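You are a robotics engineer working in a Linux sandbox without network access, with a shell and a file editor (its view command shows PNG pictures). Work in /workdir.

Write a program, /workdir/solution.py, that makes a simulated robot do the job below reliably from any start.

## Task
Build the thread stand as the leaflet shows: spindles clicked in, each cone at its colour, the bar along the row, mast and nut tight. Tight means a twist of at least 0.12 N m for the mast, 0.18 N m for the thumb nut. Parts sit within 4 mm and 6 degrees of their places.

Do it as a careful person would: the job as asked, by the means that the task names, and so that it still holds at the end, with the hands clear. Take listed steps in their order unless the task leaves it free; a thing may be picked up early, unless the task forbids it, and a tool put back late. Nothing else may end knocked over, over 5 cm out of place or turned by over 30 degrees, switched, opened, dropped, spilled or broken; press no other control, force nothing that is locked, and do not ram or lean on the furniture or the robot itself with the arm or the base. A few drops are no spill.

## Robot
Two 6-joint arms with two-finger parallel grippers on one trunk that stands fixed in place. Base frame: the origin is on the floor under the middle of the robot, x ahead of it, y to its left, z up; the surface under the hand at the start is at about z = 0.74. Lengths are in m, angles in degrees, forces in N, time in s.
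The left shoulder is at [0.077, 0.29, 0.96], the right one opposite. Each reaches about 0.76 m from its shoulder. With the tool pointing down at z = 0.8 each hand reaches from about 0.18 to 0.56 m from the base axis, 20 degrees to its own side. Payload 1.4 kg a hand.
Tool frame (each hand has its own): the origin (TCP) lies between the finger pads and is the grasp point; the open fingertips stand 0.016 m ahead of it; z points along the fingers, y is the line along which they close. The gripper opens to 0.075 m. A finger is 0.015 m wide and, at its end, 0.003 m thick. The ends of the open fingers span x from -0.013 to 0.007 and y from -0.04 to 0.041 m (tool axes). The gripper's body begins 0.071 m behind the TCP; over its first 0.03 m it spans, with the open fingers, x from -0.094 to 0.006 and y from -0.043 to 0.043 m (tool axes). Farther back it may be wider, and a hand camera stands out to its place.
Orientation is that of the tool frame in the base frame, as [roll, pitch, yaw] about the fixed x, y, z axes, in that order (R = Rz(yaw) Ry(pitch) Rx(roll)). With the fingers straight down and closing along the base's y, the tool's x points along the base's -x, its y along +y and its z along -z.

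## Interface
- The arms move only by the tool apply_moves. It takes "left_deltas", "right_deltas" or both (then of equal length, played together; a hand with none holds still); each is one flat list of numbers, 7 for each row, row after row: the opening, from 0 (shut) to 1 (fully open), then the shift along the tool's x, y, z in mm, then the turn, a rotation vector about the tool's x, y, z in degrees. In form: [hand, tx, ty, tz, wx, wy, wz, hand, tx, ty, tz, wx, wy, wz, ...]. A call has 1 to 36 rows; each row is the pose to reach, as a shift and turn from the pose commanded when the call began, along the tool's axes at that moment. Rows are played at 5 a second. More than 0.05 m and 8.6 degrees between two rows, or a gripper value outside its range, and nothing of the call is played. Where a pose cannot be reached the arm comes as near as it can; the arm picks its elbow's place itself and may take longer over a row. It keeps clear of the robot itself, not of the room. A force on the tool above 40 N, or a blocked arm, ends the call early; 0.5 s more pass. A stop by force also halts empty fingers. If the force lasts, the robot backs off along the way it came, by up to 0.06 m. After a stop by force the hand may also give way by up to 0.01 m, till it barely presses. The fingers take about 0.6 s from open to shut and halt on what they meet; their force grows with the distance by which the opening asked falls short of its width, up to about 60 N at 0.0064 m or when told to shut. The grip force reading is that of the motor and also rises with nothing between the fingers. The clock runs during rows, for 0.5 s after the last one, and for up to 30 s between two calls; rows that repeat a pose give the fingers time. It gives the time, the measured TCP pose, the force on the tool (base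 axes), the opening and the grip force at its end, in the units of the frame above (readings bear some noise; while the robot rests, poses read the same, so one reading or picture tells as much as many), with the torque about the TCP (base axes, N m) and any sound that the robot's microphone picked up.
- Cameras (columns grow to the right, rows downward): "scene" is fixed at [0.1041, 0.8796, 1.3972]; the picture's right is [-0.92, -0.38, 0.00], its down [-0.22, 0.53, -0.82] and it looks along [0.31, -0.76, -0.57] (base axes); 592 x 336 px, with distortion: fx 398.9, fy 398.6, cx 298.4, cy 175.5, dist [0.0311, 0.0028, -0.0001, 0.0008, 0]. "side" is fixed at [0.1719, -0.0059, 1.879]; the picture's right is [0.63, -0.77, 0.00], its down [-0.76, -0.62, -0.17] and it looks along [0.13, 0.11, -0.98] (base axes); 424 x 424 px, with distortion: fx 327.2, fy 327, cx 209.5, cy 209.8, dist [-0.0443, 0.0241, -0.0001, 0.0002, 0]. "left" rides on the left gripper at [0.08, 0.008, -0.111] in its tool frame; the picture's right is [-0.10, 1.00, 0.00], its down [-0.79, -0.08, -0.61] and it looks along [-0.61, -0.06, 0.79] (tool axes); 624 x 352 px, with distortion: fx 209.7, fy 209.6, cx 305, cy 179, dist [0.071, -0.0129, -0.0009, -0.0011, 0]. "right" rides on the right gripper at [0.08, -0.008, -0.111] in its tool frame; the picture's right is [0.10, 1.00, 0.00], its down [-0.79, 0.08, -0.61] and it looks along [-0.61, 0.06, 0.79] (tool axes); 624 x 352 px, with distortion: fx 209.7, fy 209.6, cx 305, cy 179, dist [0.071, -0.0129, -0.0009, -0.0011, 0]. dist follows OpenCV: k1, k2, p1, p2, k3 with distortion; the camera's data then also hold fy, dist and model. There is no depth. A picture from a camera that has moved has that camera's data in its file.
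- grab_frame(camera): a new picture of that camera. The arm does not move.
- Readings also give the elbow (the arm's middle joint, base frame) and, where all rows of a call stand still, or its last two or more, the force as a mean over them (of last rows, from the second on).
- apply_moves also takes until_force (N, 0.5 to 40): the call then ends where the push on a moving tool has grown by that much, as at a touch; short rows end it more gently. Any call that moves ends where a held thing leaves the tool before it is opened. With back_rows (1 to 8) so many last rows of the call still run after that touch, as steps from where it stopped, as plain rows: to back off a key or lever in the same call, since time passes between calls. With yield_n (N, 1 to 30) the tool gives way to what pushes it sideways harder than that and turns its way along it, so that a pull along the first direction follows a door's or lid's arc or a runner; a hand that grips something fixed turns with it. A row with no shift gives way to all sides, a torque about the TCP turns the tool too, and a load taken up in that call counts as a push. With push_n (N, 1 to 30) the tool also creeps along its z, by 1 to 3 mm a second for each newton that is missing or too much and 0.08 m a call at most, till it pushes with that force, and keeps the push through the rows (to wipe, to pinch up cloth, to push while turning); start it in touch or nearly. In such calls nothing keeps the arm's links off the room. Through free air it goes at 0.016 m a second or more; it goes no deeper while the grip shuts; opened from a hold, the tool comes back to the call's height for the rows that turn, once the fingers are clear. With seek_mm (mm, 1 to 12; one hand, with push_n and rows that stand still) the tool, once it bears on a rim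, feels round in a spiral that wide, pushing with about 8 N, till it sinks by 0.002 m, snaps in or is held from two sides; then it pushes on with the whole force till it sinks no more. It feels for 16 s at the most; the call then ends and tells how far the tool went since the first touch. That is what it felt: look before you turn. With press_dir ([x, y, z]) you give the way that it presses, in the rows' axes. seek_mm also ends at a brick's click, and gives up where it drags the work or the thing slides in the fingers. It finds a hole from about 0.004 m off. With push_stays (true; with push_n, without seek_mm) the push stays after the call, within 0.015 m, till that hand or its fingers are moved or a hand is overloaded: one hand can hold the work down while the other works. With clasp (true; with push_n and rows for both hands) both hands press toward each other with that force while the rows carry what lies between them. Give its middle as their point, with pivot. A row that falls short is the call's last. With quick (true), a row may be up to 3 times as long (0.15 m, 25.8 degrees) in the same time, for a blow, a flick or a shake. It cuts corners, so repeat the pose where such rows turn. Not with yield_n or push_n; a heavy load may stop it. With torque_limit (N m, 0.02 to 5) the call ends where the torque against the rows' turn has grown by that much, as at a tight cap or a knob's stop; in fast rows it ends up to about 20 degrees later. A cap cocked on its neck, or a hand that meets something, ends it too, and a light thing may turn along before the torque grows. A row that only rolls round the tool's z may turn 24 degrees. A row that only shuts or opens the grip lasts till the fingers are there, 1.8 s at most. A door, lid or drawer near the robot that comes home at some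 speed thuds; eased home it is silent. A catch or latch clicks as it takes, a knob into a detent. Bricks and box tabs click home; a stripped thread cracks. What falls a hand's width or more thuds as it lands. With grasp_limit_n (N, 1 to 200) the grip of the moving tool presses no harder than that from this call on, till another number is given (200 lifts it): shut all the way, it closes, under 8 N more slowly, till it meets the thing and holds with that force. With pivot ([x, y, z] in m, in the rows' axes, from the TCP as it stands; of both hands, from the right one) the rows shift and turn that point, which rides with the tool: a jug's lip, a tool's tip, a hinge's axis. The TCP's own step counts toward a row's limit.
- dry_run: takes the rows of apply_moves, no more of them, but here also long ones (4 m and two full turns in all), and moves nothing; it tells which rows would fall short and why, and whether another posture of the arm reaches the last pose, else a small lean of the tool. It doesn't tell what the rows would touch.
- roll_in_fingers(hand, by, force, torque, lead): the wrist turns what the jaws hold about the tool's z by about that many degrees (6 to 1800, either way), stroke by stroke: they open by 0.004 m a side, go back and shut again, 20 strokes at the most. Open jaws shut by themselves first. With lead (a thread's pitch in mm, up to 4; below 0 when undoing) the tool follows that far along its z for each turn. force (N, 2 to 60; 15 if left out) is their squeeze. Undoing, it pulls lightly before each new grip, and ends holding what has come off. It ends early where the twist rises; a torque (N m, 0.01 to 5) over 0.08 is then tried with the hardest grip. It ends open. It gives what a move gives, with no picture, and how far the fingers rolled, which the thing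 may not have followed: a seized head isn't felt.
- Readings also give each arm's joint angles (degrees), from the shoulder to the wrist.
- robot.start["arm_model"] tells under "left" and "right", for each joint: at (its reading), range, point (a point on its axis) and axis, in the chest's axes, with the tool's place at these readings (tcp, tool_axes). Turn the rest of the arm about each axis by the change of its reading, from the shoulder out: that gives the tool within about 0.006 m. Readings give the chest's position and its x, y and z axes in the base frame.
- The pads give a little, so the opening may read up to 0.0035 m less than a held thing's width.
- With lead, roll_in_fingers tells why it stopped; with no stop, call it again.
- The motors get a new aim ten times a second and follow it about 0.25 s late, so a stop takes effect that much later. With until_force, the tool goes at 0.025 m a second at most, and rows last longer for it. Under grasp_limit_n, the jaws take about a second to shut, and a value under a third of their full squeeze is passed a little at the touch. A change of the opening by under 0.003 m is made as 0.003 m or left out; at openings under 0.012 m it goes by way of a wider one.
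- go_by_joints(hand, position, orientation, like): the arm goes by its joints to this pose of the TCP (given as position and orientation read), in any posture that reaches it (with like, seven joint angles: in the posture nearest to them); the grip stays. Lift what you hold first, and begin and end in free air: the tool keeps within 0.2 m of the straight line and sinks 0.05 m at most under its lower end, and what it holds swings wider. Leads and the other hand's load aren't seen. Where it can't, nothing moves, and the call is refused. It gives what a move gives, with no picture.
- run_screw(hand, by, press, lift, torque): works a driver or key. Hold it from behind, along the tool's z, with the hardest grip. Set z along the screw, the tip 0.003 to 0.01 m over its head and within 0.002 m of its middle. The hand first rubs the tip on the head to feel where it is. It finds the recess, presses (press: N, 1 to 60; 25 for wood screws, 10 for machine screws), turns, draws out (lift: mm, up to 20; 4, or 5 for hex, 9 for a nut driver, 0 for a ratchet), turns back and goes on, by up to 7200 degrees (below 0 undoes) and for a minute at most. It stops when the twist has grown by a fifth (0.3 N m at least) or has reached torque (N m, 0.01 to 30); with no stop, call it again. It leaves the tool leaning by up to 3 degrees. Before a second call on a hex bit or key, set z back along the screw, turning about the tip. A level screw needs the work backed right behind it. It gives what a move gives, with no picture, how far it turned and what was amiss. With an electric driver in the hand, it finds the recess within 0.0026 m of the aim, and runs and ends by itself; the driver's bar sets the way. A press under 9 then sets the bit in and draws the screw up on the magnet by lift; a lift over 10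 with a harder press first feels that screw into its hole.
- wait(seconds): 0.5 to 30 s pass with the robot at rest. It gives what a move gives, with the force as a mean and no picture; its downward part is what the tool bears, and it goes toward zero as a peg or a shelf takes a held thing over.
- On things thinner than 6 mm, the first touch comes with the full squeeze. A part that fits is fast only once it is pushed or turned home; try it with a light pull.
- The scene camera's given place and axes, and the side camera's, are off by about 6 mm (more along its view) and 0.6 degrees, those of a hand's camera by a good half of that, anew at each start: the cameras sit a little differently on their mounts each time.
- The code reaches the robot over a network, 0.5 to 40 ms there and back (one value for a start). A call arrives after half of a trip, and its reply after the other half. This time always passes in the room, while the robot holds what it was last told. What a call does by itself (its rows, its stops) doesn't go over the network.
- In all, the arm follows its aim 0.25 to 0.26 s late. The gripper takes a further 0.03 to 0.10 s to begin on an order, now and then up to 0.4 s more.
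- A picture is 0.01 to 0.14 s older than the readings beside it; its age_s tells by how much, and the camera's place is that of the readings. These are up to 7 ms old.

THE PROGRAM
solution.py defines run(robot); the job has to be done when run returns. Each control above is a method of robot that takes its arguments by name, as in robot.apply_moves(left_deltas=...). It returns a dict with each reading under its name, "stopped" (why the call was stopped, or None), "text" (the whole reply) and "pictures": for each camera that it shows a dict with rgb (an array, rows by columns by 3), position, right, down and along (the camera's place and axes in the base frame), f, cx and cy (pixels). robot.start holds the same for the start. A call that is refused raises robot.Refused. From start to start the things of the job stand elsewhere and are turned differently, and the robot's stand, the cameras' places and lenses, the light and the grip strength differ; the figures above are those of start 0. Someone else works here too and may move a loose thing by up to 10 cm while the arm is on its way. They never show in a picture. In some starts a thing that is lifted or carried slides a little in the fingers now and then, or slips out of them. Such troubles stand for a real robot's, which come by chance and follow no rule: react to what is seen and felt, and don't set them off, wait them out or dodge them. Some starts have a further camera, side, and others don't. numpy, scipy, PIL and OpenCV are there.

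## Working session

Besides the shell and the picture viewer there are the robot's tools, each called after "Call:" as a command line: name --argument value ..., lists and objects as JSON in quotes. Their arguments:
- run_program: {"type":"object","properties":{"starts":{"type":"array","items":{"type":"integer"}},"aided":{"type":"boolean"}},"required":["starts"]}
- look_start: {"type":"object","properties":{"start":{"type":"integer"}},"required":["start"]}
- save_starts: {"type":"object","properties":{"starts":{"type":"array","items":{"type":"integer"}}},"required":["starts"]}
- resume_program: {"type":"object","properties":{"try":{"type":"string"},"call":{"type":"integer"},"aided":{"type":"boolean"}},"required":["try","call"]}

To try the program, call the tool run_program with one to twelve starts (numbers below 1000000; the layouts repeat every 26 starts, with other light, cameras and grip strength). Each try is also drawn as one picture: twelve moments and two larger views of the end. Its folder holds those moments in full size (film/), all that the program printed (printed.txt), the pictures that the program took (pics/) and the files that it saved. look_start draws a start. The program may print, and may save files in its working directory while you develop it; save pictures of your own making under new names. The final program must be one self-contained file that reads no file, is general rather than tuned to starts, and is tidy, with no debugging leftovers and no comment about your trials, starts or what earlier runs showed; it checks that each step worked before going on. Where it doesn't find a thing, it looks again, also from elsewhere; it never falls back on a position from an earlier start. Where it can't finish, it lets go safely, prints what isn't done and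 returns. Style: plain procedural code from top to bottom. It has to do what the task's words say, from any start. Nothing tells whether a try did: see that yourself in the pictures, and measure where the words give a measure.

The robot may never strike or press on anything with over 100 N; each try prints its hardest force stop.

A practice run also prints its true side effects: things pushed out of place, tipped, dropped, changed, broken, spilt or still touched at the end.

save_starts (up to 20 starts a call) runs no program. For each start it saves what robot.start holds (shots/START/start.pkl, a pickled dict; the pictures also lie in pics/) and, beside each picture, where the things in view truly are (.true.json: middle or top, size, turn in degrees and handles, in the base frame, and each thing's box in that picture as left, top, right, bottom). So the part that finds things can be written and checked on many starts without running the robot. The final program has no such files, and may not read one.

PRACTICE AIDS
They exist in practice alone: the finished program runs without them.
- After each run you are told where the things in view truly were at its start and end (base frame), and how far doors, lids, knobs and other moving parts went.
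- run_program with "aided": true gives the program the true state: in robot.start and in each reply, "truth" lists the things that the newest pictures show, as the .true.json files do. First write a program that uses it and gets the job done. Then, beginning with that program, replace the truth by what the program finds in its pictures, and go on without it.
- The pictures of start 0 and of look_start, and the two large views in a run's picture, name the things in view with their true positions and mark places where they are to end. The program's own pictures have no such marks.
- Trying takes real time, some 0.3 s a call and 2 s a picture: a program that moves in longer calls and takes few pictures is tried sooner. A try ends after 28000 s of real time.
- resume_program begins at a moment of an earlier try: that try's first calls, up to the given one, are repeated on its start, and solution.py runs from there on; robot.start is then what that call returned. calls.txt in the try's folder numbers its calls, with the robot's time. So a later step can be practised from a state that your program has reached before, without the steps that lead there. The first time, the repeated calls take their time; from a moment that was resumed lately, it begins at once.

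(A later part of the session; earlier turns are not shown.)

```bash
cd /workdir; cat src/b_kin.py src/c_motion.py
```

```text
# ---------------------------------------------------------------- kinematics

JOINTS = [0, 1, 3, 4, 5, 6]
FLEX = np.array([0, 0.11, 0.11, 0.55, 0.8, 0]) * DEG
LINK_MASS = [1.2, 1.0, 0.4, 0.4, 0.7]


def unit(v):
    return v / (np.linalg.norm(v, axis=-1, keepdims=True) + 1e-12)


def apply(R, v):
    return np.einsum('...ij,...j->...i', R, v)


def turn(vector):
    return Rotation.from_rotvec(vector).as_matrix()


def turn_between(R, target):
    return Rotation.from_matrix(target @ np.swapaxes(R, -1, -2)).as_rotvec()


def facing(yaw, pitch):
    """Tool axes with the jaws level, heading along yaw, the fingers raised from straight down by pitch."""
    yaw, pitch = np.broadcast_arrays(yaw, pitch)
    cy, sy, cp, sp = np.cos(yaw), np.sin(yaw), np.cos(pitch), np.sin(pitch)
    return np.stack([np.stack([-cy * cp, -sy * cp, -sp], -1), np.stack([-sy, cy, 0 * cy], -1),
                     np.stack([cy * sp, sy * sp, -cp], -1)], -1)


def chain(arm, q):
    """Tool place and axes, and each joint's axis and point, for one or many sets of joint angles."""
    q = np.asarray(q)
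    R = np.broadcast_to(np.eye(3), q.shape[:-1] + (3, 3))
    t = np.zeros(q.shape[:-1] + (3,))
    sine, versine = np.sin(q - arm.at)[..., None, None], 1 - np.cos(q - arm.at)[..., None, None]
    axes, points = [], []
    for j in range(6):
        axes.append(R @ arm.axis[j])
        points.append(R @ arm.point[j] + t)
        R = R @ (np.eye(3) + sine[..., j, :, :] * arm.skew[j] + versine[..., j, :, :] * arm.skew2[j])
        t = points[j] - R @ arm.point[j]
    return R @ arm.tcp + t, R @ arm.tool, np.stack(axes, -2), np.stack(points, -2)


def jacobian(place, axes, points):
    return np.swapaxes(np.concatenate([np.cross(axes, place[..., None, :] - points), axes], -1), -1, -2)


def sag(arm, q):
    """How far the joints bend beyond their readings under the arm's own weight."""
    p, R, axes, points = chain(arm, q)
    middles = [(points[..., 1, :] + points[..., 2, :]) / 2, (points[..., 2, :] + points[..., 3, :]) / 2,
               points[..., 4, :], points[..., 5, :], p + R @ [-0.04, 0, -0.1]]
    torque = np.zeros(np.shape(q))
    for k, (middle, mass) in enumerate(zip(middles, LINK_MASS)):
        lever = np.cross(middle[..., None, :] - points, -9.81 * mass * UP)
        torque[..., :k + 2] += (axes * lever).sum(-1)[..., :k + 2]
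    return FLEX * torque


def tool_pose(arm, q=None):
    """Where the tool truly is at these joint readings, by the calibrated model."""
    q = arm.q if q is None else q
    p, R, _, _ = chain(arm, q + arm.zero + sag(arm, q))
    return p + arm.shift, R


def solve(arm, place, R, seed=None):
    """Joint readings that truly put the tool at one or many poses, and which of them are within reach."""
    shape = np.broadcast_shapes(np.shape(place)[:-1], np.shape(R)[:-2])
    place = np.broadcast_to(place - arm.shift, shape + (3,)).reshape(-1, 3)
    R = np.broadcast_to(R, shape + (3, 3)).reshape(-1, 3, 3)
    if seed is None:
        wrist = place - 0.15 * R[:, :, 2] - arm.point[0]
        seed = np.tile(np.array([0, 30, 85, 45, 90, 0]) * DEG, (len(place), 1))
        seed[:, 0] = np.arctan2(wrist[:, 1], wrist[:, 0]) * np.sign(arm.axis[0, 2])
    else:
        seed = np.broadcast_to(seed + arm.zero, shape + (6,)).reshape(-1, 6)
    q = seed.copy()
    weight = np.array([1, 1, 1, 0.2, 0.2, 0.2])
    miss = np.ones(len(q))
    busy = np.arange(len(q))
    for _ in range(22):
        p, axes_now, axes, points = chain(arm, q[busy])
        error = np.concatenate([place[busy] - p, turn_between(axes_now, R[busy])], -1) * weight
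        miss[busy] = np.linalg.norm(error, axis=1)
        going = miss[busy] > 2e-5
        if not going.any():
            break
        J = (jacobian(p, axes, points) * weight[:, None])[going]
        Jt = np.swapaxes(J, 1, 2)
        step = np.linalg.solve(Jt @ J + 5e-5 * np.eye(6), Jt @ error[going][..., None])[..., 0]
        busy = busy[going]
        q[busy] += step * np.minimum(1, 0.5 / np.abs(step).max(1, keepdims=True))
        q[busy] = np.clip(q[busy], arm.low - 0.1, arm.high + 0.1)
    q = q - arm.zero
    q = q - sag(arm, q - sag(arm, q))
    ok = (miss < 2e-4) & (q > arm.low).all(1) & (q < arm.high).all(1)
    return q.reshape(shape + (6,)), ok.reshape(shape)


def make_arm(name):
    start = world.robot.start
    model = start['arm_model'][name]
    chest = np.array(start['chest position'])
    axis = unit(np.array(model['axis'], float)[JOINTS])
    skew = np.array([np.cross(np.eye(3), a) for a in axis])
    limits = np.array(model['range'])[JOINTS] * DEG
    left, _, right = np.linalg.svd(np.array(model['tool_axes']).T)
    arm = SimpleNamespace(
        name=name, at=np.array(model['at'])[JOINTS] * DEG, axis=axis, skew=skew, skew2=skew @ skew,
        point=np.array(model['point'])[JOINTS] + chest, tcp=np.array(model['tcp']) + chest, tool=left @ right,
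        low=limits[:, 0] + 5 * DEG, high=limits[:, 1] - 5 * DEG, zero=np.zeros(6), shift=np.zeros(3),
        lag=np.zeros((2, 6)), knack=np.zeros((2, 6)), opening=WIDEST, load=None, stance=None)
    arm.high[2] = min(arm.high[2], 170 * DEG)
    take_readings(arm, start)
    arm.aim = arm.q.copy()
    return arm


def take_readings(arm, reply):
    """Keeps the arm's readings; the joint angles are sharpened with the finer reading of the pose."""
    read = np.array(reply[arm.name + '_joint angles'])[JOINTS] * DEG
    R_read = Rotation.from_euler('xyz', reply[arm.name + '_orientation'], degrees=True).as_matrix()
    p, R, axes, points = chain(arm, read)
    J = jacobian(p, axes, points)
    weight = np.array([10, 10, 10, 1, 1, 1.0])
    error = np.r_[reply[arm.name + '_position'] - p, turn_between(R, R_read)]
    arm.q = read + np.linalg.lstsq(np.vstack([J * weight[:, None], np.eye(6)]),
                                   np.r_[error * weight, np.zeros(6)], rcond=None)[0]
    arm.wrench = np.r_[reply[arm.name + '_wrist_force'], reply[arm.name + '_moment']]
    arm.width = reply[arm.name + '_width']
    if arm.stance is None or np.abs(arm.q - arm.stance.q).max() > 0.03 * DEG or arm.width != arm.stance.width:
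        arm.stance = SimpleNamespace(arm=arm, q=arm.q, width=arm.width, play=np.zeros(6))


# ---------------------------------------------------------------- motion

FRICTION = np.array([0.55, 0.45, 1.12, 1.45, 1.05, 0.95]) * DEG
FRICTION_PER_SAG = np.array([0, 1.23, 0, 0, 0, 0])
BIAS = np.array([0, -0.2, -0.17, 0, 0, 0]) * DEG
STIFFNESS = np.array([80, 80, 80, 18, 18, 18.0])


def note(reply):
    for arm in world.arms:
        take_readings(arm, reply)
    world.heard += [sound for sound in ('snap', 'click') if sound in reply['text'].partition('heard')[2]]
    world.clock = reply['clock']  # DEV
    dev_reply(reply)  # DEV


def resync(arm):
    """Makes the commanded pose the measured one."""
    p, R, _, _ = chain(arm, arm.q)
    aim = arm.q.copy()
    try:
        note(world.robot.go_by_joints(
            hand=arm.name, position=p.tolist(), like=np.insert(aim / DEG, 2, 0).tolist(),
            orientation=Rotation.from_matrix(R).as_euler('xyz', degrees=True).tolist()))
        arm.aim = aim
    except world.robot.Refused as refusal:
        print(f'the {arm.name} arm keeps its aim: {refusal}')


def play(arm, commands, **limits):
    """Sends joint commands as rows of tool moves, with the fingers at arm.opening."""
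    commands = np.vstack([arm.aim, commands])
    p, R, _, _ = chain(arm, commands)
    counts = np.maximum(np.linalg.norm(np.diff(p, axis=0), axis=1) / 0.046,
                        np.linalg.norm(turn_between(R[:-1], R[1:]), axis=1) / (8.2 * DEG)).astype(int) + 1
    commands = np.vstack([np.linspace(a, b, n + 1)[1:] for a, b, n in zip(commands, commands[1:], counts)])
    for part in np.array_split(commands, (len(commands) + 35) // 36):
        p0, R0, _, _ = chain(arm, arm.aim)
        p, R, _, _ = chain(arm, part)
        rows = np.c_[np.full(len(part), np.clip(arm.opening / WIDEST, 0, 1)), (p - p0) @ R0 / MM,
                     Rotation.from_matrix(R0.T @ R).as_rotvec(degrees=True)]
        reply = world.robot.apply_moves(**{arm.name + '_deltas': rows.ravel().tolist()}, **limits)
        note(reply)
        arm.aim = part[-1]
        if reply['stopped'] or 'out of reach' in reply['text']:
            arm.aim = arm.q.copy() if reply['stopped'] else arm.aim
            resync(arm)
            raise Setback(reply['stopped'] or f'the {arm.name} arm fell short')


def leads(arm, q):
    """How far the command has to be from each joint to move it down, and to move it up."""
    friction = FRICTION + FRICTION_PER_SAG * np.abs(sag(arm, q))
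    return BIAS - friction + arm.lag[0], BIAS + friction + arm.lag[1]


def at_ease(arm, q):
    """The command under which the arm rests at q without pressing on anything."""
    return q + np.mean(leads(arm, q), axis=0)


def yield_under(arm, q, force):
    """How far the joints' springs have to be wound for the tool to exert this force."""
    p, _, axes, points = chain(arm, q)
    return force @ jacobian(p, axes, points)[..., :3, :] / STIFFNESS


def glide(arm, path, force=np.zeros(3), free=True, hold=2):
    """Follows a joint path with the command leading by each joint's friction, which free moves keep learning."""
    path = np.atleast_2d(path)
    steps = np.diff(np.vstack([arm.q, path]), axis=0)
    moving = np.abs(steps).sum(0) > 0.05 * DEG
    down, up = leads(arm, path)
    wound = yield_under(arm, path, force)
    commands = path + wound + np.where(moving, np.where(steps > 0, up, down), (down + up) / 2)
    play(arm, [commands[0] - steps[0], *commands] + [commands[-1]] * hold + [at_ease(arm, path[-1]) + wound[-1]])
    if free:
        joints = np.flatnonzero(moving)
        arm.lag[(steps[-1, joints] > 0).astype(int), joints] += 0.3 * (path[-1] - arm.q)[joints]
        arm.lag = np.clip(arm.lag, -0.8 * DEG, 0.8 * DEG)


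def follow(arm, place, R, **how):
    """Takes the tool through a row of nearby poses."""
    path, ok = solve(arm, place, R, arm.q)
    if not ok.all():
        raise Setback(f'the way is beyond the reach of the {arm.name} arm')
    glide(arm, path, **how)


def slide(arm, place, R, step=6 * MM, **how):
    """Moves the tool along a straight line."""
    p0, R0 = tool_pose(arm)
    swing = turn_between(R0, R)
    count = int(max(np.linalg.norm(place - p0), 0.1 * np.linalg.norm(swing)) / step) + 1
    share = np.linspace(0, 1, count + 1)[1:, None]
    follow(arm, p0 + (place - p0) * share, turn(swing * share) @ R0, **how)


def settle_at(arm, place, R, tolerance=1.2 * MM, step=6 * MM):
    """Slides to a pose in free air, and again while the readings are off."""
    for _ in range(4):
        slide(arm, place, R, step)
        if np.linalg.norm(tool_pose(arm)[0] - place) < tolerance:
            break


def nudge(arm, change):
    """Moves single joints by a little while friction holds the others, and learns how much lead that takes."""
    goal, sense = arm.q + change, np.sign(change)
    ways = (change > 0).astype(int), np.arange(6)
    down, up = leads(arm, arm.q)
    resting = at_ease(arm, goal)
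    play(arm, [resting + sense * ((up - down) / 2 + arm.knack[ways])] * 4 + [resting])
    short = sense * (goal - arm.q)
    stuck = short > 0.7 * np.abs(change)
    arm.knack[ways] += np.clip(0.4 * short, np.where(stuck, 0.07, -0.15) * DEG, 0.15 * DEG)
    arm.knack = np.clip(arm.knack, -0.8 * DEG, 0.8 * DEG)


def set_fingers(arm, opening, force=200):
    arm.opening = opening
    play(arm, [at_ease(arm, arm.q)] * (4 if force == 200 else 8), grasp_limit_n=force)


def move_through(arm, postures):
    """Goes from posture to posture, easing in and out of each."""
    path = []
    for a, b in zip([arm.q] + postures, postures):
        p, R, _, _ = chain(arm, np.linspace(a, b, 9))
        count = int(max(np.linalg.norm(np.diff(p, axis=0), axis=1).sum() / 0.028,
                        np.linalg.norm(turn_between(R[:-1], R[1:]), axis=1).sum() / (5 * DEG),
                        np.abs(b - a).max() / (5 * DEG))) + 2
        share = np.linspace(0, 1, count + 1)[1:, None]
        path.append(a + (b - a) * (share - 0.08 * np.sin(2 * np.pi * share)))
    glide(arm, np.vstack(path))
```

```bash
cd /workdir; cat src/d_room.py
```

```text
# ---------------------------------------------------------------- the things and the room they take

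SEATS = np.array([[-140, 5.2, 0], [-56, 5.2, 0], [56, 5.2, 0], [140, 5.2, 0]]) * MM
MIDDLE = np.array([0, 5.2, 0]) * MM
COLOURS = ['yellow', 'orange', 'teal', 'purple']


def solid(corners):
    corners = np.array(corners, float) * MM
    planes = np.unique(ConvexHull(corners).equations.round(7), axis=0)
    return SimpleNamespace(planes=planes, low=corners.min(0), high=corners.max(0))


def drum(r0, r1, z0, z1, x=0, y=0):
    return solid([(x + r * np.cos(a), y + r * np.sin(a), z)
                  for r, z in ((r0, z0), (r1, z1)) for a in np.arange(12) * 30 * DEG])


def block(x0, x1, y0, y1, z0, z1):
    return solid([(x, y, z) for x in (x0, x1) for y in (y0, y1) for z in (z0, z1)])


def finger(side, levels):
    return solid([(x, side * y, z) for z, back, thickness in levels for x in (6, back) for y in (0, thickness)])


def beads(a, b, radius, count):
    return np.c_[np.linspace(a, b, count), np.full(count, radius)] * MM


SOLIDS = {
    'base': [block(-180, 180, -50, 50, 0, 13)] + [drum(12, 12, 13, 28.5, x, 5.2) for x in (-140, -56, 0, 56, 140)],
    'rack': [block(-115, 115, -30, 30, 0, 22)],
    'rest': [block(-101, 101, -20, 20, 0, 12)],
    'spindle': [drum(3.5, 3.5, 0, 99), drum(6.3, 6.3, 13, 15)],
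    'mast': [drum(3.5, 3.5, 0, 11), drum(9.8, 9.8, 11, 18), drum(6, 6, 18, 185), drum(10.5, 10.5, 185, 211),
             drum(3, 3, 211, 230)],
    'dish': [drum(33, 33, 0, 4), drum(10, 10, 4, 15)],
    'adapter': [drum(18, 15, 0, 42)],
    'cone': [drum(30.5, 25, 8, 103), drum(18, 14.3, 0, 113)],
    'bar': [block(-158, 158, -9, 9, 0, 8)],
    'nut': [drum(7, 7, 0, 5), drum(12.2, 12.2, 5, 16)],
    'leaflet': [solid([(x, y, z) for x in (-220, 220) for y, z in ((0, 0), (110, 280), (300, 280), (300, 0))])],
    'zone': [block(0, 600, -900, 900, 0, 250), block(-250, 0, -900, 900, 0, 125)],
    'trunk': [block(-100, 150, -430, 430, 54, 114), block(-100, 150, -170, 170, 0, 54), block(-90, 30, -40, 40, 0, 1200),
              drum(42, 48, 114, 320, 62, 300), drum(42, 48, 114, 320, 62, -300)],
    'ledge': [block(-100, 162, -430, 430, 54, 114)],
    'palm': [block(-96, 7, -43, 43, -86, -56), drum(29, 29, -240, -86, -44), block(-44, 106, -16, 16, -140, -112)],
    **{name: [finger(side, [(16, -6, 3), (-20, -41, 15)]), finger(side, [(-20, -41, 15), (-58, -96, 29)])]
       for name, side in (('finger+', 1), ('finger-', -1))}}
LOAD_BEADS = {
    'spindle': beads((0, 0, 6), (0, 0, 95), 7, 9),
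    'mast': beads((0, 0, 9), (0, 0, 222), 10, 15),
    'dish': np.vstack([beads((x, -y, 4), (x, y, 4), 9, 4) for x, y in ((-22, 13), (-8, 24), (8, 24), (22, 13))]),
    'adapter': beads((0, 0, 12), (0, 0, 30), 20, 2),
    'cone': beads((0, 0, 22), (0, 0, 88), 33, 4),
    'bar': beads((-152, 0, 4), (152, 0, 4), 11, 21),
    'nut': beads((0, 0, 9), (0, 0, 9), 13, 1)}
FINGER_BEADS = np.vstack([beads((6 - r, r, z), (back + r, r, z), r, count) for z, back, r, count in (
    (14, -7, 2, 3), (9, -12, 2.5, 3), (2, -18, 3.5, 3), (-6, -26, 5, 3), (-15, -36, 6.5, 3), (-25, -48, 9, 3),
    (-36, -63, 12, 3), (-50, -88, 14.5, 4))])
HAND_BEADS = np.vstack([beads((-81, y, -71), (-8, y, -71), 16, 5) for y in (-28, 0, 28)] + [
    beads((-83, -25, -96), (-83, 25, -96), 16, 3), beads((-44, 0, -105), (-44, 0, -200), 33, 5),
    beads((0, 0, -124), (70, 0, -124), 13, 5), beads((90, 0, -124), (90, 0, -124), 22, 1)])
# What the controller keeps off the robot's body: the fully open hand with a margin.
GUARD_BEADS = np.vstack([beads(a, b, 15, count) * [1, side, 1, 1] for side in (1, -1) for a, b, count in (
    ((5, 40, 14), (5, 45, -11), 3), ((5, 45, -11), (5, 62, -57), 4), ((-8, 40, 14), (-92, 62, -57), 9),
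    ((5, 62, -57), (-92, 62, -57), 6), ((5, 62, -70), (-92, 62, -70), 6))] + [beads((0, 0, -124), (87, 0, -124), 31, 5)])


def make_thing(kind, place, R=np.eye(3), parent=None, colour=None):
    """A thing has its pose in its parent's axes: those of the room, of another thing or of an arm's tool."""
    return SimpleNamespace(kind=kind, colour=colour, parent=parent, place=np.array(place, float), R=R,
                           pivot=np.zeros(3), slack=np.zeros(6), bias=np.zeros(1),
                           seat=None, spot=None, tries=0, dips=0, entered=False, fast=False, home=False)


def lever(point, axes):
    """The twists of shifts along these axes and of turns about them through a point."""
    return np.block([[axes, np.cross(point, axes.T).T], [np.zeros((3, 3)), axes]])


def frame(thing, stances=None):
    """A thing's place and axes in the room, and for each adjustable vector the twists by which it moves the thing."""
    if thing is None:
        return np.zeros(3), np.eye(3), []
    if hasattr(thing, 'stance'):
        stance = stances[thing.name] if stances else thing.stance
        p, R, axes, points = chain(thing, stance.q + stance.play + thing.zero + sag(thing, stance.q))
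        joints = np.vstack([np.cross(points + thing.shift, axes).T, axes.T])
        return p + thing.shift, R, [(stance.play, joints), (thing.zero, joints), (thing.shift, np.eye(6, 3))]
    p, R, levers = frame(thing.parent, stances)
    pivot = p + R @ (thing.place + thing.R @ thing.pivot)
    R = R @ thing.R
    turned = R @ turn(thing.slack[3:])
    return pivot + R @ thing.slack[:3] - turned @ thing.pivot, turned, levers + [(thing.slack, lever(pivot, R))]


def place_of(thing):
    return frame(thing)[0]


def yaw_of(R):
    return np.arctan2(R[1, 0] - R[0, 1], R[0, 0] + R[1, 1])


def posed(yaw, tilt):
    """The axes of a thing whose top leans toward a heading by a tilt."""
    return turn(np.multiply.outer(yaw, UP)) @ turn([0, tilt, 0])


def lies(thing):
    return thing.parent is None and thing.R[2, 2] < 0.7


def put(thing, place, R, parent=None):
    """Sets a thing's pose, given in the room's axes, and what carries it from now on."""
    p0, R0, _ = frame(parent)
    thing.parent, thing.place, thing.R = parent, R0.T @ (place - p0), R0.T @ R
    thing.slack[:] = 0


def things_of(kind):
    return [thing for thing in world.things if thing.kind == kind]


def forget(thing):
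    world.things = [other for other in world.things if other is not thing]


def other_arm(arm):
    return world.arms[arm is world.arms[0]]


def arm_beads(arm, q, width, load=None):
    """Spheres that cover the hand, its load and the arm, the upper arm last: centres (n, m, 3) and radii (m)."""
    p, R, _, points = chain(arm, q + arm.zero + sag(arm, q))
    p, points = p + arm.shift, points + arm.shift
    jaw = FINGER_BEADS + [0, width / 2, 0, 0]
    local = [jaw, jaw * [1, -1, 1, 1], HAND_BEADS]
    if load is not None:
        (p_load, R_load, _), (p_tool, R_tool, _) = frame(load), frame(arm)
        own = LOAD_BEADS[load.kind]
        local.append(np.c_[(own[:, :3] @ R_load.T + p_load - p_tool) @ R_tool, own[:, 3]])
    local = np.vstack(local)
    centres, radii = [p[:, None] + local[:, :3] @ np.swapaxes(R, 1, 2)], [local[:, 3]]
    wrist = p + R @ [-0.044, 0, -0.166]
    for a, b, radius, count in ((wrist, wrist + 1.6 * (points[:, 4] - wrist), 0.036, 3),
                                (points[:, 4], points[:, 3], 0.042, 3), (points[:, 3], points[:, 2], 0.045, 7),
                                (points[:, 2], points[:, 1], 0.045, 6)):
        centres.append(np.linspace(a, b, count, axis=1))
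        radii.append(np.full(count, radius))
    return np.concatenate(centres, 1), np.concatenate(radii)


def gaps_to(thing, centres, radii):
    """How far each sphere is from a thing, up to 0.05 m."""
    p, R, _ = frame(thing)
    gaps = np.full(centres.shape[:-1], 0.05)
    radii = np.broadcast_to(radii, gaps.shape)
    solids = SOLIDS[thing.kind]
    low, high = np.min([s.low for s in solids], 0), np.max([s.high for s in solids], 0)
    middle, half = p + R @ (low + high) / 2, np.abs(R) @ (high - low) / 2 + 0.04
    near = np.abs(centres[..., 2] - middle[2]) < half[2] + radii
    near[near] = (np.abs(centres[near] - middle) < half + radii[near][:, None]).all(1)
    local = (centres[near] - p) @ R
    gaps[near] = np.min([(local @ s.planes[:, :3].T + s.planes[:, 3]).max(1) for s in solids], 0) - radii[near]
    return gaps


def clearance(arm, q, width, load=None, ignore=(), mind_other=True):
    """The smallest gap between the arm and anything else, for each of these postures."""
    centres, radii = arm_beads(arm, q, width, load)
    upper = centres[:, -6:]
    gaps = np.full(centres.shape[:2], 0.05)
    if mind_other:
        other = other_arm(arm)
        theirs, their_radii = arm_beads(other, other.q[None], other.width, other.load)
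        distance, index = cKDTree(theirs[0]).query(centres, distance_upper_bound=0.17)
        gaps = np.minimum(gaps, distance - np.append(their_radii, 0)[index] - radii - 0.025)
    gaps, centres, radii = np.minimum(gaps[:, :-6], gaps[:, -6:].min(1, keepdims=True)), centres[:, :-6], radii[:-6]
    gaps = np.minimum(gaps, centres[..., 2] - radii - TABLE + 10 * MM * (radii < 4 * MM))
    gaps = np.min([gaps, gaps_to(world.trunk, centres, radii + 4 * MM), gaps_to(world.ledge, centres, radii)], 0)
    for thing in world.things:
        if thing is not arm.load and not any(thing is skipped for skipped in ignore):
            gaps = np.minimum(gaps, gaps_to(thing, centres, radii))
    camera = centres[:, 2 * len(FINGER_BEADS) + len(HAND_BEADS) - 1, None]
    p, R, _, _ = chain(arm, q)
    guarded = gaps_to(world.trunk, p[:, None] + GUARD_BEADS[:, :3] @ np.swapaxes(R, 1, 2), GUARD_BEADS[:, 3])
    return np.min([gaps.min(1), guarded.min(1), np.linalg.norm(upper - camera, axis=2).min(1) - 0.08], 0)


def bearing(arm, place):
    """The heading from the arm's foot to a place."""
    return np.arctan2(place[..., 1] - arm.point[0, 1], place[..., 0] - arm.point[0, 0])


def wrist_is_safe(q):
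    return np.abs(q[..., 4] - 90 * DEG) < 70 * DEG


def find_route(arm, goal, width, margin):
    """The shortest chain of postures to the goal that keeps a margin, checked lazily on a random roadmap."""
    ends = np.array([arm.q, goal])
    p, R = tool_pose(arm, ends)
    draw = world.random.uniform
    count = 160
    heading = draw(bearing(arm, p).min() - 0.4, bearing(arm, p).max() + 0.4, count)
    spots = arm.point[0] + np.c_[np.cos(heading), np.sin(heading), np.zeros(count)] * draw(0.22, 0.58, (count, 1))
    spots[:, 2] = draw(0.9, 1.17, count)
    axes = facing(heading + draw(-0.9, 0.9, count), draw(0.1, 1.0, count))
    side = np.arange(count // 2) % 2
    spots[:len(side)] = p[side] + draw([-0.06, -0.06, 0], [0.06, 0.06, 0.16], (len(side), 3))
    axes[:len(side)] = turn(draw(-0.25, 0.25, (len(side), 3))) @ R[side]
    nodes, ok = solve(arm, spots, axes)
    nodes = nodes[ok & wrist_is_safe(nodes)]
    nodes = np.vstack([ends, nodes[clearance(arm, nodes, width, arm.load) > margin]])
    lengths = np.linalg.norm((nodes[:, None] - nodes) * [0.5, 0.5, 0.35, 0.22, 0.22, 0.15], axis=2)
    costs = lengths + 0.08
    end_gaps = clearance(arm, ends, width, arm.load)
    proven = set()
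    for _ in range(250):
        total, before = dijkstra(costs, indices=0, return_predecessors=True)
        if not np.isfinite(total[1]):
            break
        route = [1]
        while route[0] != 0:
            route.insert(0, before[route[0]])
        for a, b in zip(route, route[1:]):
            if (a, b) not in proven:
                path = np.linspace(nodes[a], nodes[b], int(lengths[a, b] / 0.008) + 3)
                away = np.linalg.norm(tool_pose(arm, path)[0][:, None] - p, axis=2)
                needed = np.minimum(margin, (end_gaps - 2 * MM + 0.15 * away).min(1))
                if (clearance(arm, path, width, arm.load) < needed).any():
                    costs[a, b] = costs[b, a] = 0
                    break
                proven.add((a, b))
        else:
            return list(nodes[route[1:]])
    return None


def travel(arm, goal, opening=None):
    """Goes to a posture round everything that is known."""
    arm.opening = arm.opening if opening is None else opening
    for margin in (0.028, 0.02, 0.013, 0.008):
        route = find_route(arm, goal, max(arm.width, arm.opening), margin)
        if route:
            return move_through(arm, route)
    raise Setback(f'the {arm.name} arm finds no free way')


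def park(arm):
    """Takes the arm up and out to its own side."""
    side = np.sign(arm.point[0, 1])
    goal, _ = solve(arm, np.array([0.2, 0.58 * side, 1.09]), facing(60 * DEG * side, 25 * DEG))
    if np.abs(goal - arm.q).max() > 5 * DEG:
        travel(arm, goal)
        resync(arm)
```

```bash
cd /workdir; cat src/e_sight.py src/f_find.py
```

```text
# ---------------------------------------------------------------- pictures, and fitting outlines to them

PLAY = np.array([0.15, 0.05, 0.05, 0.08, 0.2, 0.2]) * DEG
FINGER_EDGE = np.array([(-37.4, 1.3, -20), (-7.1, -0.1, 14.2), (4.6, 0.3, 16.2), (5.7, 2.6, 15.7), (5.8, 7.5, -11.8),
                        (5.9, 17, -35)]) * MM

# How red, green and blue step up from outside an edge to inside it; all zero where either way is possible.
STEPS = {'any': (0, 0, 0), 'dark': (-0.35, -0.35, -0.3), 'bright': (0.3, 0.3, 0.4), 'plate': (1, 0, -0.3),
         'wood': (1, 0, -0.8), 'brass': (0.6, 0.4, -1), 'yellow': (0.5, 0.5, -1), 'orange': (1, -0.5, -0.5),
         'teal': (-1, 0.5, 0.5), 'purple': (0.5, -1.2, 0.7)}
LABEL_STEPS = [(0.2, 0.2, -1), (0.5, -0.2, -0.8), (-1, 0, 0), (0, -1, 0)]

# Flat rectangles: step, middle x and y, half length, half width, height.
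RECTANGLES = {
    'base': [(STEPS['plate'], 0, 0, 179.2, 49.6, 13)] + [
        (step, x, -39.3, 17.85, 6.85, 13) for step, x in zip(LABEL_STEPS, (-140, -56, 56, 140))],
    'rack': [(STEPS['wood'], 0, 0, 115, 30, 22)],
    'bar': [(STEPS['bright'], 0, 0, 158, 9, 8)]}
# Round bodies: step, radius and height below, radius and height above, which ends show, middle x and y.
ROUNDS = {
    'base': [('dark', 3.85, 28.5, 3.85, 28.5, 'both', x, 5.2) for x in (-140, -56, 0, 56, 140)],
    'bar': [('dark', 3.5, 8, 3.5, 8, 'both', 0, 0)] + [('dark', 2, 8.5, 2, 8.5, 'both', x, 0) for x in (-140, -56, 56, 140)],
    'spindle': [('any', 3.5, 18, 3.5, 96.5, 'top', 0, 0), ('any', 6.3, 15, 6.3, 15, 'both', 0, 0),
                ('any', 3.6, 0.3, 3.6, 10, 'foot', 0, 0)],
    'mast': [('dark', 10.5, 185, 10.5, 211, 'both', 0, 0), ('any', 6, 24, 6, 180, '', 0, 0),
             ('any', 3, 215, 3, 229.5, 'top', 0, 0), ('any', 9.8, 11, 9.8, 17.8, 'both', 0, 0),
             ('any', 3.5, 0.3, 3.5, 9.5, 'foot', 0, 0)],
    'dish': [('dark', 33, 0, 33, 4, 'both', 0, 0)],
    'adapter': [('any', 17.5, 0, 14.5, 42, 'both', 0, 0), ('dark', 4, 42, 4, 42, 'both', 0, 0)],
    'cone': [('colour', 30.5, 8, 25, 103, 'both', 0, 0), ('dark', 12.3, 113, 12.3, 113, 'both', 0, 0)],
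    'nut': [('brass', 12.2, 5, 12.2, 16, 'both', 0, 0), ('brass', 7, 0, 7, 4, 'foot', 0, 0), ('dark', 2.8, 16, 2.8, 16, 'both', 0, 0)]}


def mount_camera(arm):
    picture = world.robot.start['pictures'][arm.name]
    p, R, _, _ = chain(arm, arm.q)
    left, _, right = np.linalg.svd(np.array([picture['right'], picture['down'], picture['along']]).T)
    arm.camera = make_thing('camera', R.T @ (picture['position'] - p), R.T @ left @ right, arm)
    arm.focal = np.array([picture['f'], picture.get('fy', picture['f'])])
    arm.centre = np.array([picture['cx'], picture['cy']])
    arm.dist = np.array(picture.get('dist', np.zeros(5)))
    arm.gain = np.ones(3) / 150


def stances_now():
    return {arm.name: arm.stance for arm in world.arms}


def look(arm):
    reply = world.robot.grab_frame(camera=arm.name)
    view = SimpleNamespace(arm=arm, rgb=reply['pictures'][arm.name]['rgb'], stances=stances_now())
    dev_look(view, reply)  # DEV
    return view


def image_of(view):
    """The picture with the light and the colour cast evened out."""
    return (view.rgb * view.arm.gain).astype(np.float32)


def project(arm, points):
    """Pixels of points given in the camera's axes."""
    x, y = np.moveaxis(points[..., :2] / np.maximum(points[..., 2:], 0.2 * np.linalg.norm(points, axis=-1, keepdims=True)), -1, 0)
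    k1, k2, p1, p2, _ = arm.dist
    r2 = np.minimum(x * x + y * y, 3.5)
    k = 1 + k1 * r2 + k2 * r2 * r2
    return np.stack([x * k + 2 * p1 * x * y + p2 * (r2 + 2 * x * x),
                     y * k + p1 * (r2 + 2 * y * y) + 2 * p2 * x * y], -1) * arm.focal + arm.centre


def sample(image, pixels):
    return cv2.remap(image, pixels.astype(np.float32), None, cv2.INTER_LINEAR, borderMode=cv2.BORDER_REPLICATE)


def edge_piece(points, inside, step, eye):
    """Resamples a polyline every few pixels: rows of point, direction, a point inside the shape, colour step, weight."""
    along = np.r_[0, np.cumsum(np.linalg.norm(np.diff(unit(points - eye), axis=0), axis=1))]
    count = int(np.clip(along[-1] / 0.016, 2, 36))
    at = (np.arange(count) + 0.5)[:, None] / count * along[-1] + [-1e-4, 1e-4]
    before, after = np.stack([np.interp(at.T, along, column) for column in points.T], -1)
    return np.hstack([(before + after) / 2, unit(after - before), np.tile([*inside, *step, 1 / (1 + 0.1 * count)], (count, 1))])


def outline(thing, eye):
    """The edges that a thing shows to an eye, both in the thing's own axes."""
    pieces = []
    if thing.kind.startswith('finger'):
        edge = FINGER_EDGE * [1, 1 if thing.kind == 'finger+' else -1, 1]
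        pieces += [edge_piece(edge[i:i + 2], edge[[0, 2, 5]].mean(0), STEPS['dark'], eye) for i in range(5)]
    for step, *size in RECTANGLES.get(thing.kind, []):
        x, y, length, width, z = np.array(size) * MM
        corners = [x, y, z] + np.array([[-1, -1, 0], [1, -1, 0], [1, 1, 0], [-1, 1, 0], [-1, -1, 0]]) * [length, width, 0]
        pieces += [edge_piece(np.linspace(a, b, 12), (x, y, z), step, eye) for a, b in zip(corners, corners[1:])]
    for step, r0, z0, r1, z1, ends, x, y in ROUNDS.get(thing.kind, []):
        step = STEPS[thing.colour if step == 'colour' else step]
        r0, z0, r1, z1, x, y = np.array([r0, z0, r1, z1, x, y]) * MM
        heading = np.arctan2(eye[1] - y, eye[0] - x)
        radius_at_eye = r0 + (r1 - r0) * (eye[2] - z0) / max(z1 - z0, MM)
        half = np.arccos(np.clip(radius_at_eye / np.hypot(eye[0] - x, eye[1] - y), -0.95, 0.95))
        near, far = heading + np.linspace(-half, half, 17), heading + np.linspace(half, 2 * np.pi - half, 17)
        foot, top = (np.c_[x + r * np.cos(a), y + r * np.sin(a), np.full(17, z)] for r, z, a in (
            (r0, z0, near if eye[2] > z0 else far), (r1, z1, far if eye[2] > z1 else near)))
        lines = [foot] * (ends in ('foot', 'both')) + [top] * (ends in ('top', 'both'))
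        if z1 - z0 > 5 * MM:
            lines += [np.linspace([x + r0 * np.cos(a), y + r0 * np.sin(a), z0],
                                  [x + r1 * np.cos(a), y + r1 * np.sin(a), z1], 12) for a in near[[0, -1]]]
        pieces += [edge_piece(line, (x, y, (z0 + z1) / 2), step, eye) for line in lines]
    return np.vstack(pieces)


def fingers_of(arm, width):
    return [make_thing(kind, [0, side * width / 2, 0], parent=arm) for kind, side in (('finger+', 1), ('finger-', -1))]


def screens(arm, stances):
    """All that may stand in the way of this arm's camera, with its pose at these stances."""
    things = [thing for thing in world.things if thing.kind not in ('zone', 'leaflet')]
    things += [world.ledge, make_thing('palm', np.zeros(3), parent=other_arm(arm))]
    for each in world.arms:
        things += fingers_of(each, stances[each.name].width)
    return [(thing, *frame(thing, stances)[:2]) for thing in things]


def hidden(points, eye, blockers, owner=None):
    """Which points cannot be seen from the eye; the thing that they belong to counts a little smaller."""
    covered = np.zeros(len(points), bool)
    stop = 1 - 6 * MM / np.linalg.norm(points - eye, axis=1)
    for thing, p, R in blockers:
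        origin, rays = (eye - p) @ R, (points - eye) @ R
        margin = -0.8 * MM if thing is owner else 1.2 * MM
        for shape in SOLIDS[thing.kind]:
            rate = rays @ shape.planes[:, :3].T + 1e-12
            crossing = (margin - shape.planes[:, 3] - shape.planes[:, :3] @ origin) / rate
            covered |= np.where(rate < 0, crossing, 0).max(1) < np.minimum(np.where(rate > 0, crossing, 1).min(1), stop)
    return covered


def visible_edges(view, thing, blockers):
    """A thing's edges in a picture: pixel, outward normal, colour step, and how twists shift them along the normal."""
    eye, axes, camera_levers = frame(view.arm.camera, view.stances)
    p, R, levers = frame(thing, view.stances)
    edges = outline(thing, (eye - p) @ R)
    points = edges[:, :3] @ R.T + p
    seen = (points - eye) @ axes
    pixels = project(view.arm, seen)
    ok = (pixels > 3).all(1) & (pixels < np.array(view.rgb.shape[1::-1]) - 4).all(1) & (seen[:, 2] > 0.03)
    if not thing.kind.startswith('finger'):
        ok[ok] = ~hidden(points[ok], eye, blockers, thing)
    edges, points, seen, pixels = edges[ok], points[ok], seen[ok], pixels[ok]
    slopes = (project(view.arm, seen[:, None] + 1e-5 * axes) - pixels[:, None]) / 1e-5
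    normals = unit(np.einsum('nk,nkp->np', edges[:, 3:6] @ R.T, slopes))[:, ::-1] * [1, -1]
    pull = np.einsum('nkp,np->nk', slopes, normals)
    outward = np.sign((pull * ((edges[:, :3] - edges[:, 6:9]) @ R.T)).sum(1))[:, None]
    pull = pull * outward
    return SimpleNamespace(view=view, thing=thing, pixels=pixels, normals=normals * outward, steps=edges[:, 9:12],
                           weights=edges[:, 12], plain=ok.sum() > min(30, len(ok) / 3), rows=np.c_[pull, np.cross(points, pull)],
                           levers=levers + [(vector, -twists) for vector, twists in camera_levers])


def contrast(change, steps):
    signed = np.einsum('nsc,nc->ns', change, steps)
    return np.where(steps.any(1)[:, None], signed, 0.6 * np.linalg.norm(change, axis=2))


def nearest_edges(image, edges, reach):
    """How far along its normal each edge truly lies, and how sure that is."""
    places = np.arange(-reach - 1.5, reach + 1.51, 0.5)
    line = edges.pixels[:, None] + edges.normals[:, None] * places[:, None]
    across = edges.normals[:, None, ::-1] * [0.8, -0.8]
    colours = (sample(image, line - across) + sample(image, line) + sample(image, line + across)) / 3
    strength = contrast((colours[:, :-4] + colours[:, 1:-3] - colours[:, 3:-1] - colours[:, 4:]) / 2, edges.steps)
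    middle = strength[:, 1:-1]
    peak = (middle >= strength[:, :-2]) & (middle > strength[:, 2:])
    best = np.argmax(peak * np.sqrt(np.clip(middle, 0, 0.4)) * (1 - 0.5 * (places[3:-3] / reach) ** 2), axis=1)
    row = np.arange(len(best))
    a, b, c = (strength[row, best + k] for k in range(3))
    offset = places[3:-3][best] + 0.25 * (c - a) / np.maximum(2 * b - a - c, 1e-6)
    sureness = peak[row, best] * np.clip((b - 0.02) / 0.06, 0, 1)
    return np.where(sureness > 0, offset, 0), sureness


def best_shift(image, group, reach):
    """The shift in the picture that lays these edges on the most contrast."""
    pixels, normals, steps = (np.vstack([getattr(edges, name) for edges in group]) for name in ('pixels', 'normals', 'steps'))
    stride, gap = (1, 1.2) if reach < 20 else (2, 2)
    shifts = np.mgrid[-reach:reach + 1:stride, -reach:reach + 1:stride].reshape(2, -1).T
    moved = pixels[:, None] + shifts
    change = sample(image, moved - gap * normals[:, None]) - sample(image, moved + gap * normals[:, None])
    score = np.sqrt(np.clip(contrast(change, steps) - 0.02, 0, 0.25)).sum(0)
    return shifts[np.argmax(score * (1 - 0.12 * (shifts ** 2).sum(1) / reach ** 2))]


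def root_of(thing):
    return root_of(thing.parent) if hasattr(thing.parent, 'kind') else thing


def fit(sightings, free, reaches=(12, 4, 2.5, 1.5, 1.5)):
    """Adjusts the free vectors, each given with its doubt, till the things' outlines lie on the pictures' edges.

    sightings are pairs of a view and the things to look for in it. A reach over 6 pixels shifts whole outlines.
    Returns the edges, each with how well the picture bears it out.
    """
    if len(reaches) > 3 or len(free) > 1: dev_snapshot('fit', sightings, free, reaches)  # DEV
    free = list({id(vector): (vector, doubt) for vector, doubt in free}.values())
    ends = np.cumsum([0] + [len(vector) for vector, _ in free])
    columns = {id(vector): slice(a, b) for (vector, _), a, b in zip(free, ends, ends[1:])}
    firmness = 1 / np.concatenate([np.broadcast_to(doubt, len(vector)) for vector, doubt in free]) ** 2
    images = [image_of(view) for view, _ in sightings]
    for reach in reaches:
        found = []
        for (view, things), image in zip(sightings, images):
            blockers = screens(view.arm, view.stances)
            seen = [edges for edges in (visible_edges(view, thing, blockers) for thing in things) if len(edges.pixels)]
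            shifts = {}
            for edges in seen:
                root = root_of(edges.thing)
                if reach <= 6:
                    edges.offset, edges.sureness = nearest_edges(image, edges, reach)
                    continue
                if id(root) not in shifts:
                    shifts[id(root)] = best_shift(image, [e for e in seen if root_of(e.thing) is root], reach)
                edges.offset, edges.sureness = edges.normals @ shifts[id(root)], np.full(len(edges.pixels), 0.03)
            found += seen
        if not found:
            return []
        for edges in found:
            edges.offset = edges.offset - edges.thing.bias[0]
            edges.slopes = np.zeros((len(edges.rows), ends[-1]))
            for vector, effect in [(v, edges.rows @ twists) for v, twists in edges.levers] + [(edges.thing.bias, 1.0)]:
                if id(vector) in columns:
                    edges.slopes[:, columns[id(vector)]] += effect
        slopes = np.vstack([edges.slopes for edges in found])
        offsets = np.concatenate([edges.offset for edges in found])
        sureness = np.concatenate([edges.sureness * edges.weights for edges in found])
        now = np.concatenate([vector for vector, _ in free])
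        change = np.zeros(len(now))
        for spread in np.array([2, 1, 0.5, 0.3, 0.3]) * reach:
            weighted = slopes.T * (sureness / 0.7 ** 2 / (1 + ((offsets - slopes @ change) / spread) ** 2))
            change = np.linalg.solve(weighted @ slopes + np.diag(firmness), weighted @ offsets - firmness * now)
        for vector, _ in free:
            vector += change[columns[id(vector)]]
    for edges in found:
        edges.borne = edges.sureness * (np.abs(edges.offset - edges.slopes @ change) < 0.8)
    return found


def support(found, thing, view=None):
    """The share of a thing's visible outline that the pictures bear out."""
    borne = [edges.borne for edges in found if edges.thing is thing and (view is None or edges.view is view)]
    return sum(b.sum() for b in borne) / (sum(len(b) for b in borne) + 6)


def merit(found):
    """How far the edges that are borne out outweigh those that are not."""
    return sum((edges.borne - 0.4) @ edges.weights for edges in found)


def best_support(found, thing, views):
    """The support for a thing in the best of these pictures; nan if it is hidden in all of them."""
    return max((support(found, thing, edges.view) for edges in found
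                if edges.thing is thing and edges.plain and any(edges.view is view for view in views)), default=np.nan)


# ---------------------------------------------------------------- finding things on the table

CELL = 3 * MM
GRID = np.stack(np.meshgrid(np.arange(0.12, 0.82, CELL), np.arange(-0.66, 0.72, CELL), indexing='ij'), -1)
TABLE_COLOUR = np.array([0.78, 0.89, 1.0])
# Each paint's redness and yellowness, their spread, and its least and greatest brightness.
PAINTS = {'table': (-0.038, -0.06, 0.04, 0.5, 1.7), 'grey': (0.002, 0.014, 0.04, 0.56, 3), 'dark': (0, 0, 0.06, 0, 0.62),
          'wood': (0.095, 0.16, 0.07, 0.3, 3), 'brass': (0.085, 0.25, 0.1, 0.3, 3), 'yellow': (0.085, 0.33, 0.11, 0.4, 3),
          'orange': (0.28, 0.29, 0.13, 0.4, 3), 'teal': (-0.27, -0.11, 0.14, 0.2, 3), 'purple': (0.125, -0.14, 0.09, 0.2, 3)}


def disc(inner, outer):
    return lambda x, y: (np.hypot(x, y) >= inner) & (np.hypot(x, y) <= outer)


def oblong(length, width, hollow=None, at=(0, 0)):
    def covers(x, y):
        beyond = np.maximum(np.abs(x - at[0]) - length, np.abs(y - at[1]) - width)
        return (beyond <= 0) & (beyond >= -(hollow or np.inf))
    return covers


# What shows where a thing stands: paint, height, region (mm), and how much it counts, below 0 for its absence.
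STENCILS = {
    'base': [('grey', 12, oblong(172, 44), 1), ('grey', 12, oblong(200, 70, 14), -1)] + [
        (colour, 12, oblong(22, 10, at=(x, -39)), 1) for colour, x in zip(COLOURS, (-140, -56, 56, 140))],
    'rack': [('wood', 22, oblong(113, 28), 1), ('wood', 4, oblong(113, 28), 1), ('wood', 22, oblong(127, 42, 10), -1),
             ('free', 0, oblong(135, 50, 14), 1)],
    'bar': [('grey', 8, oblong(156, 7), 2), ('grey', 8, oblong(170, 22, 10), -2), ('free', 0, oblong(170, 40, 12), 1)],
    'leaflet': [('grey', 4, oblong(210, 25, at=(0, 25)), 1), ('free', 0, oblong(210, 15, at=(0, 15)), -1),
                ('free', 0, oblong(210, 12, at=(0, -12)), 1)],
    'dish': [('dark', 4, disc(0, 31), 1), ('dark', 4, disc(36, 44), -1), ('free', 0, disc(38, 48), 1)],
    'adapter': [('grey', 42, disc(4, 13), 1), ('grey', 22, disc(0, 14), 1), ('grey', 4, disc(0, 16), 1),
                ('free', 0, disc(0, 14), -1), ('free', 0, disc(26, 36), 3)],
    'cone': [('colour', 22, disc(0, 27), 1), ('colour', 90, disc(14, 24), 1), ('free', 0, disc(38, 50), 0.5)],
    'nut': [('brass', 12, disc(3, 11), 1), ('brass', 4, disc(0, 10), 1), ('free', 0, disc(18, 28), 2)]}
# The same for parts that lie on their sides, along x.
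LYING_STENCILS = {
    'mast': [('thin', 10, oblong(112, 4), 3), ('thin', 10, oblong(130, 24, 10), -1)],
    'spindle': [('thin', 5, oblong(48, 2), 3), ('thin', 5, oblong(64, 18, 9), -1)],
    'adapter': [('grey', 16, oblong(19, 13), 2), ('free', 0, oblong(40, 36, 10), 1)],
    'cone': [('colour', 28, oblong(44, 22), 2), ('colour', 28, oblong(66, 46, 10), -1)],
    'nut': [('brass', 12, disc(0, 7), 1), ('free', 0, disc(18, 28), 1)]}


def table_pixels(view, height):
    """Where the cells of the grid at a height lie in a picture, and how much that picture counts for each."""
    eye, axes, _ = frame(view.arm.camera, view.stances)
    seen = (np.dstack([GRID, np.full(GRID.shape[:2], TABLE + height * MM)]) - eye) @ axes
    pixels = project(view.arm, seen).astype(np.float32)
    half = view.stances[view.arm.name].width / 2
    hand = np.array([(x, side * (y + half), z) for side in (1, -1) for x, y, z in (
        (0.009, 0.007, 0.02), (0.009, 0.036, -0.058), (-0.09, 0.036, -0.058))])
    mask = np.ones(view.rgb.shape[:2], np.float32)
    corners = project(view.arm, (hand - view.arm.camera.place) @ view.arm.camera.R)
    cv2.fillConvexPoly(mask, cv2.convexHull(np.vstack([corners, corners + [0, 300]]).astype(np.int32)), 0)
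    return pixels, cv2.remap(mask, pixels, None, cv2.INTER_NEAREST) * (seen[..., 2] > 0.05) / (seen ** 2).sum(2)


def balance(arm, views):
    """Sets a camera's gains so that the table gets its standard colour."""
    middle = (np.abs(GRID - [0.42, 0]) < [0.2, 0.45]).all(2)
    colours = []
    for view in views:
        pixels, weight = table_pixels(view, 0)
        colours.append(sample(view.rgb, pixels)[middle & (weight > 0)].astype(float))
    colours = np.vstack(colours)
    hues = colours / (colours.sum(1, keepdims=True) + 1)
    arm.gain = TABLE_COLOUR / np.median(colours[np.abs(hues - np.median(hues, 0)).max(1) < 0.015], 0)


def likeness(image, paint):
    """How much each pixel looks like a paint; thin is whatever stands out from its surroundings."""
    soft = cv2.GaussianBlur(image, (0, 0), 0.6)
    if paint == 'thin':
        ground = cv2.medianBlur(np.clip(image * 120, 0, 255).astype(np.uint8), 21) / np.float32(120)
        return np.clip(np.linalg.norm(soft - ground, axis=2) / 0.2 - 0.2, 0, 1)
    redness, yellowness, spread, darkest, brightest = PAINTS[paint]
    r, g, b = np.moveaxis(soft, 2, 0)
    total, bright = r + g + b + 0.15, np.maximum(np.maximum(r, g), b)
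    off = (((r - g) / total - redness) ** 2 + (((r + g) / 2 - b) / total - yellowness) ** 2) / spread ** 2
    return (np.exp(-off * off) * np.clip(np.minimum(bright - darkest, brightest - bright) / 0.12 + 0.5, 0, 1)).astype(np.float32)


def chart(views):
    """Gives a function that maps, for a paint and a height, how far the pictures agree that the paint is there.

    A cell is free where any picture shows the bare table in it.
    """
    @cache
    def painted(paint):
        return [likeness(image_of(view), paint) for view in views]

    @cache
    def cells(height):
        return [table_pixels(view, height) for view in views]

    @cache
    def shown(paint, height):
        if paint == 'free':
            return np.max([(weight > 0) * sample(image, pixels) for image, (pixels, weight) in zip(painted('table'), cells(0))], 0)
        total = sum(weight * sample(image, pixels) for image, (pixels, weight) in zip(painted(paint), cells(height)))
        return total / (1 + sum(weight for _, weight in cells(height)))
    return shown


def table_edges(free):
    """The lines that bound the largest patch of bare table."""
    bare = cv2.morphologyEx((free > 0.8).astype(np.uint8), cv2.MORPH_OPEN, np.ones((9, 9), np.uint8))
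    _, labels = cv2.connectedComponents(bare)
    return ConvexHull(GRID[labels == np.bincount(labels[bare > 0]).argmax()]).equations


def inside_table(points):
    """How far points are from the table's nearest edge."""
    return -(points[..., :2] @ world.table[:, :2].T + world.table[:, 2]).max(-1)


def match(maps, stencil, colour, lift, yaws):
    """For each cell, how well a stencil fits there, and at which of these yaws."""
    x, y = np.mgrid[-74:75, -74:75] * CELL / MM
    scores = np.ones((len(yaws), *GRID.shape[:2]), np.float32)
    for score, yaw in zip(scores, yaws):
        for paint, height, region, weight in stencil:
            kernel = region(x * np.cos(yaw) + y * np.sin(yaw), y * np.cos(yaw) - x * np.sin(yaw)).astype(np.float32)
            kernel = kernel[np.ix_(*(np.abs(x[:, 0]) <= np.abs(axis[kernel > 0]).max() for axis in (x, y)))]
            shown = maps(colour if paint == 'colour' else paint, height + lift).astype(np.float32)
            share = cv2.filter2D(shown, -1, kernel / kernel.sum(), borderType=cv2.BORDER_CONSTANT)
            score *= np.clip(share if weight > 0 else 1 - share, 0.03, 1) ** abs(weight)
    return scores.max(0) ** (1 / len(stencil)), yaws[scores.argmax(0)]


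def gaps_over(things, height):
    """How far each cell of the grid at a height is from the nearest of these things."""
    cells = np.dstack([GRID, np.full(GRID.shape[:2], TABLE + height * MM)])
    return np.min([np.ones(GRID.shape[:2])] + [gaps_to(thing, cells, np.array(0.0)) for thing in things], 0)


def spot(maps, kind, colour=None, count=1, known=(), lifts=(0,), lying=False):
    """The best fitting places for things of a kind, on the table or lifted, where no known ones are; each has a score."""
    yaws = np.arange(-180, 0, 3.0) * DEG if lying or kind in ('rack', 'bar') else np.zeros(1)
    yaws = np.arange(-135, -44, 3.0) * DEG if kind in ('base', 'leaflet') else yaws
    stencil = (LYING_STENCILS if lying else STENCILS)[kind]
    scores, yaws = np.swapaxes([match(maps, stencil, colour, lift, yaws) for lift in lifts], 0, 1)
    for score, lift in zip(scores, lifts):
        score[gaps_over(known, lift + 14 - 8 * lying) < (4 if lying else 12) * MM] = 0
    if lying:
        rims = cv2.morphologyEx((gaps_over(known, 3) < 0).astype(np.uint8), cv2.MORPH_GRADIENT, np.ones((7, 7), np.uint8))
        scores[:, (inside_table(GRID) < 0.015) | (rims > 0) & (kind in RODS)] = 0
    found = []
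    for _ in range(count):
        best = np.unravel_index(scores.argmax(), scores.shape)
        thing = make_thing(kind, [*GRID[best[1:]], TABLE + lifts[best[0]] * MM], posed(yaws[best], 0), colour=colour)
        thing.score = scores[best]
        scores[:, np.linalg.norm(GRID - GRID[best[1:]], axis=2) < 0.04] = 0
        found.append(thing)
    return found
```

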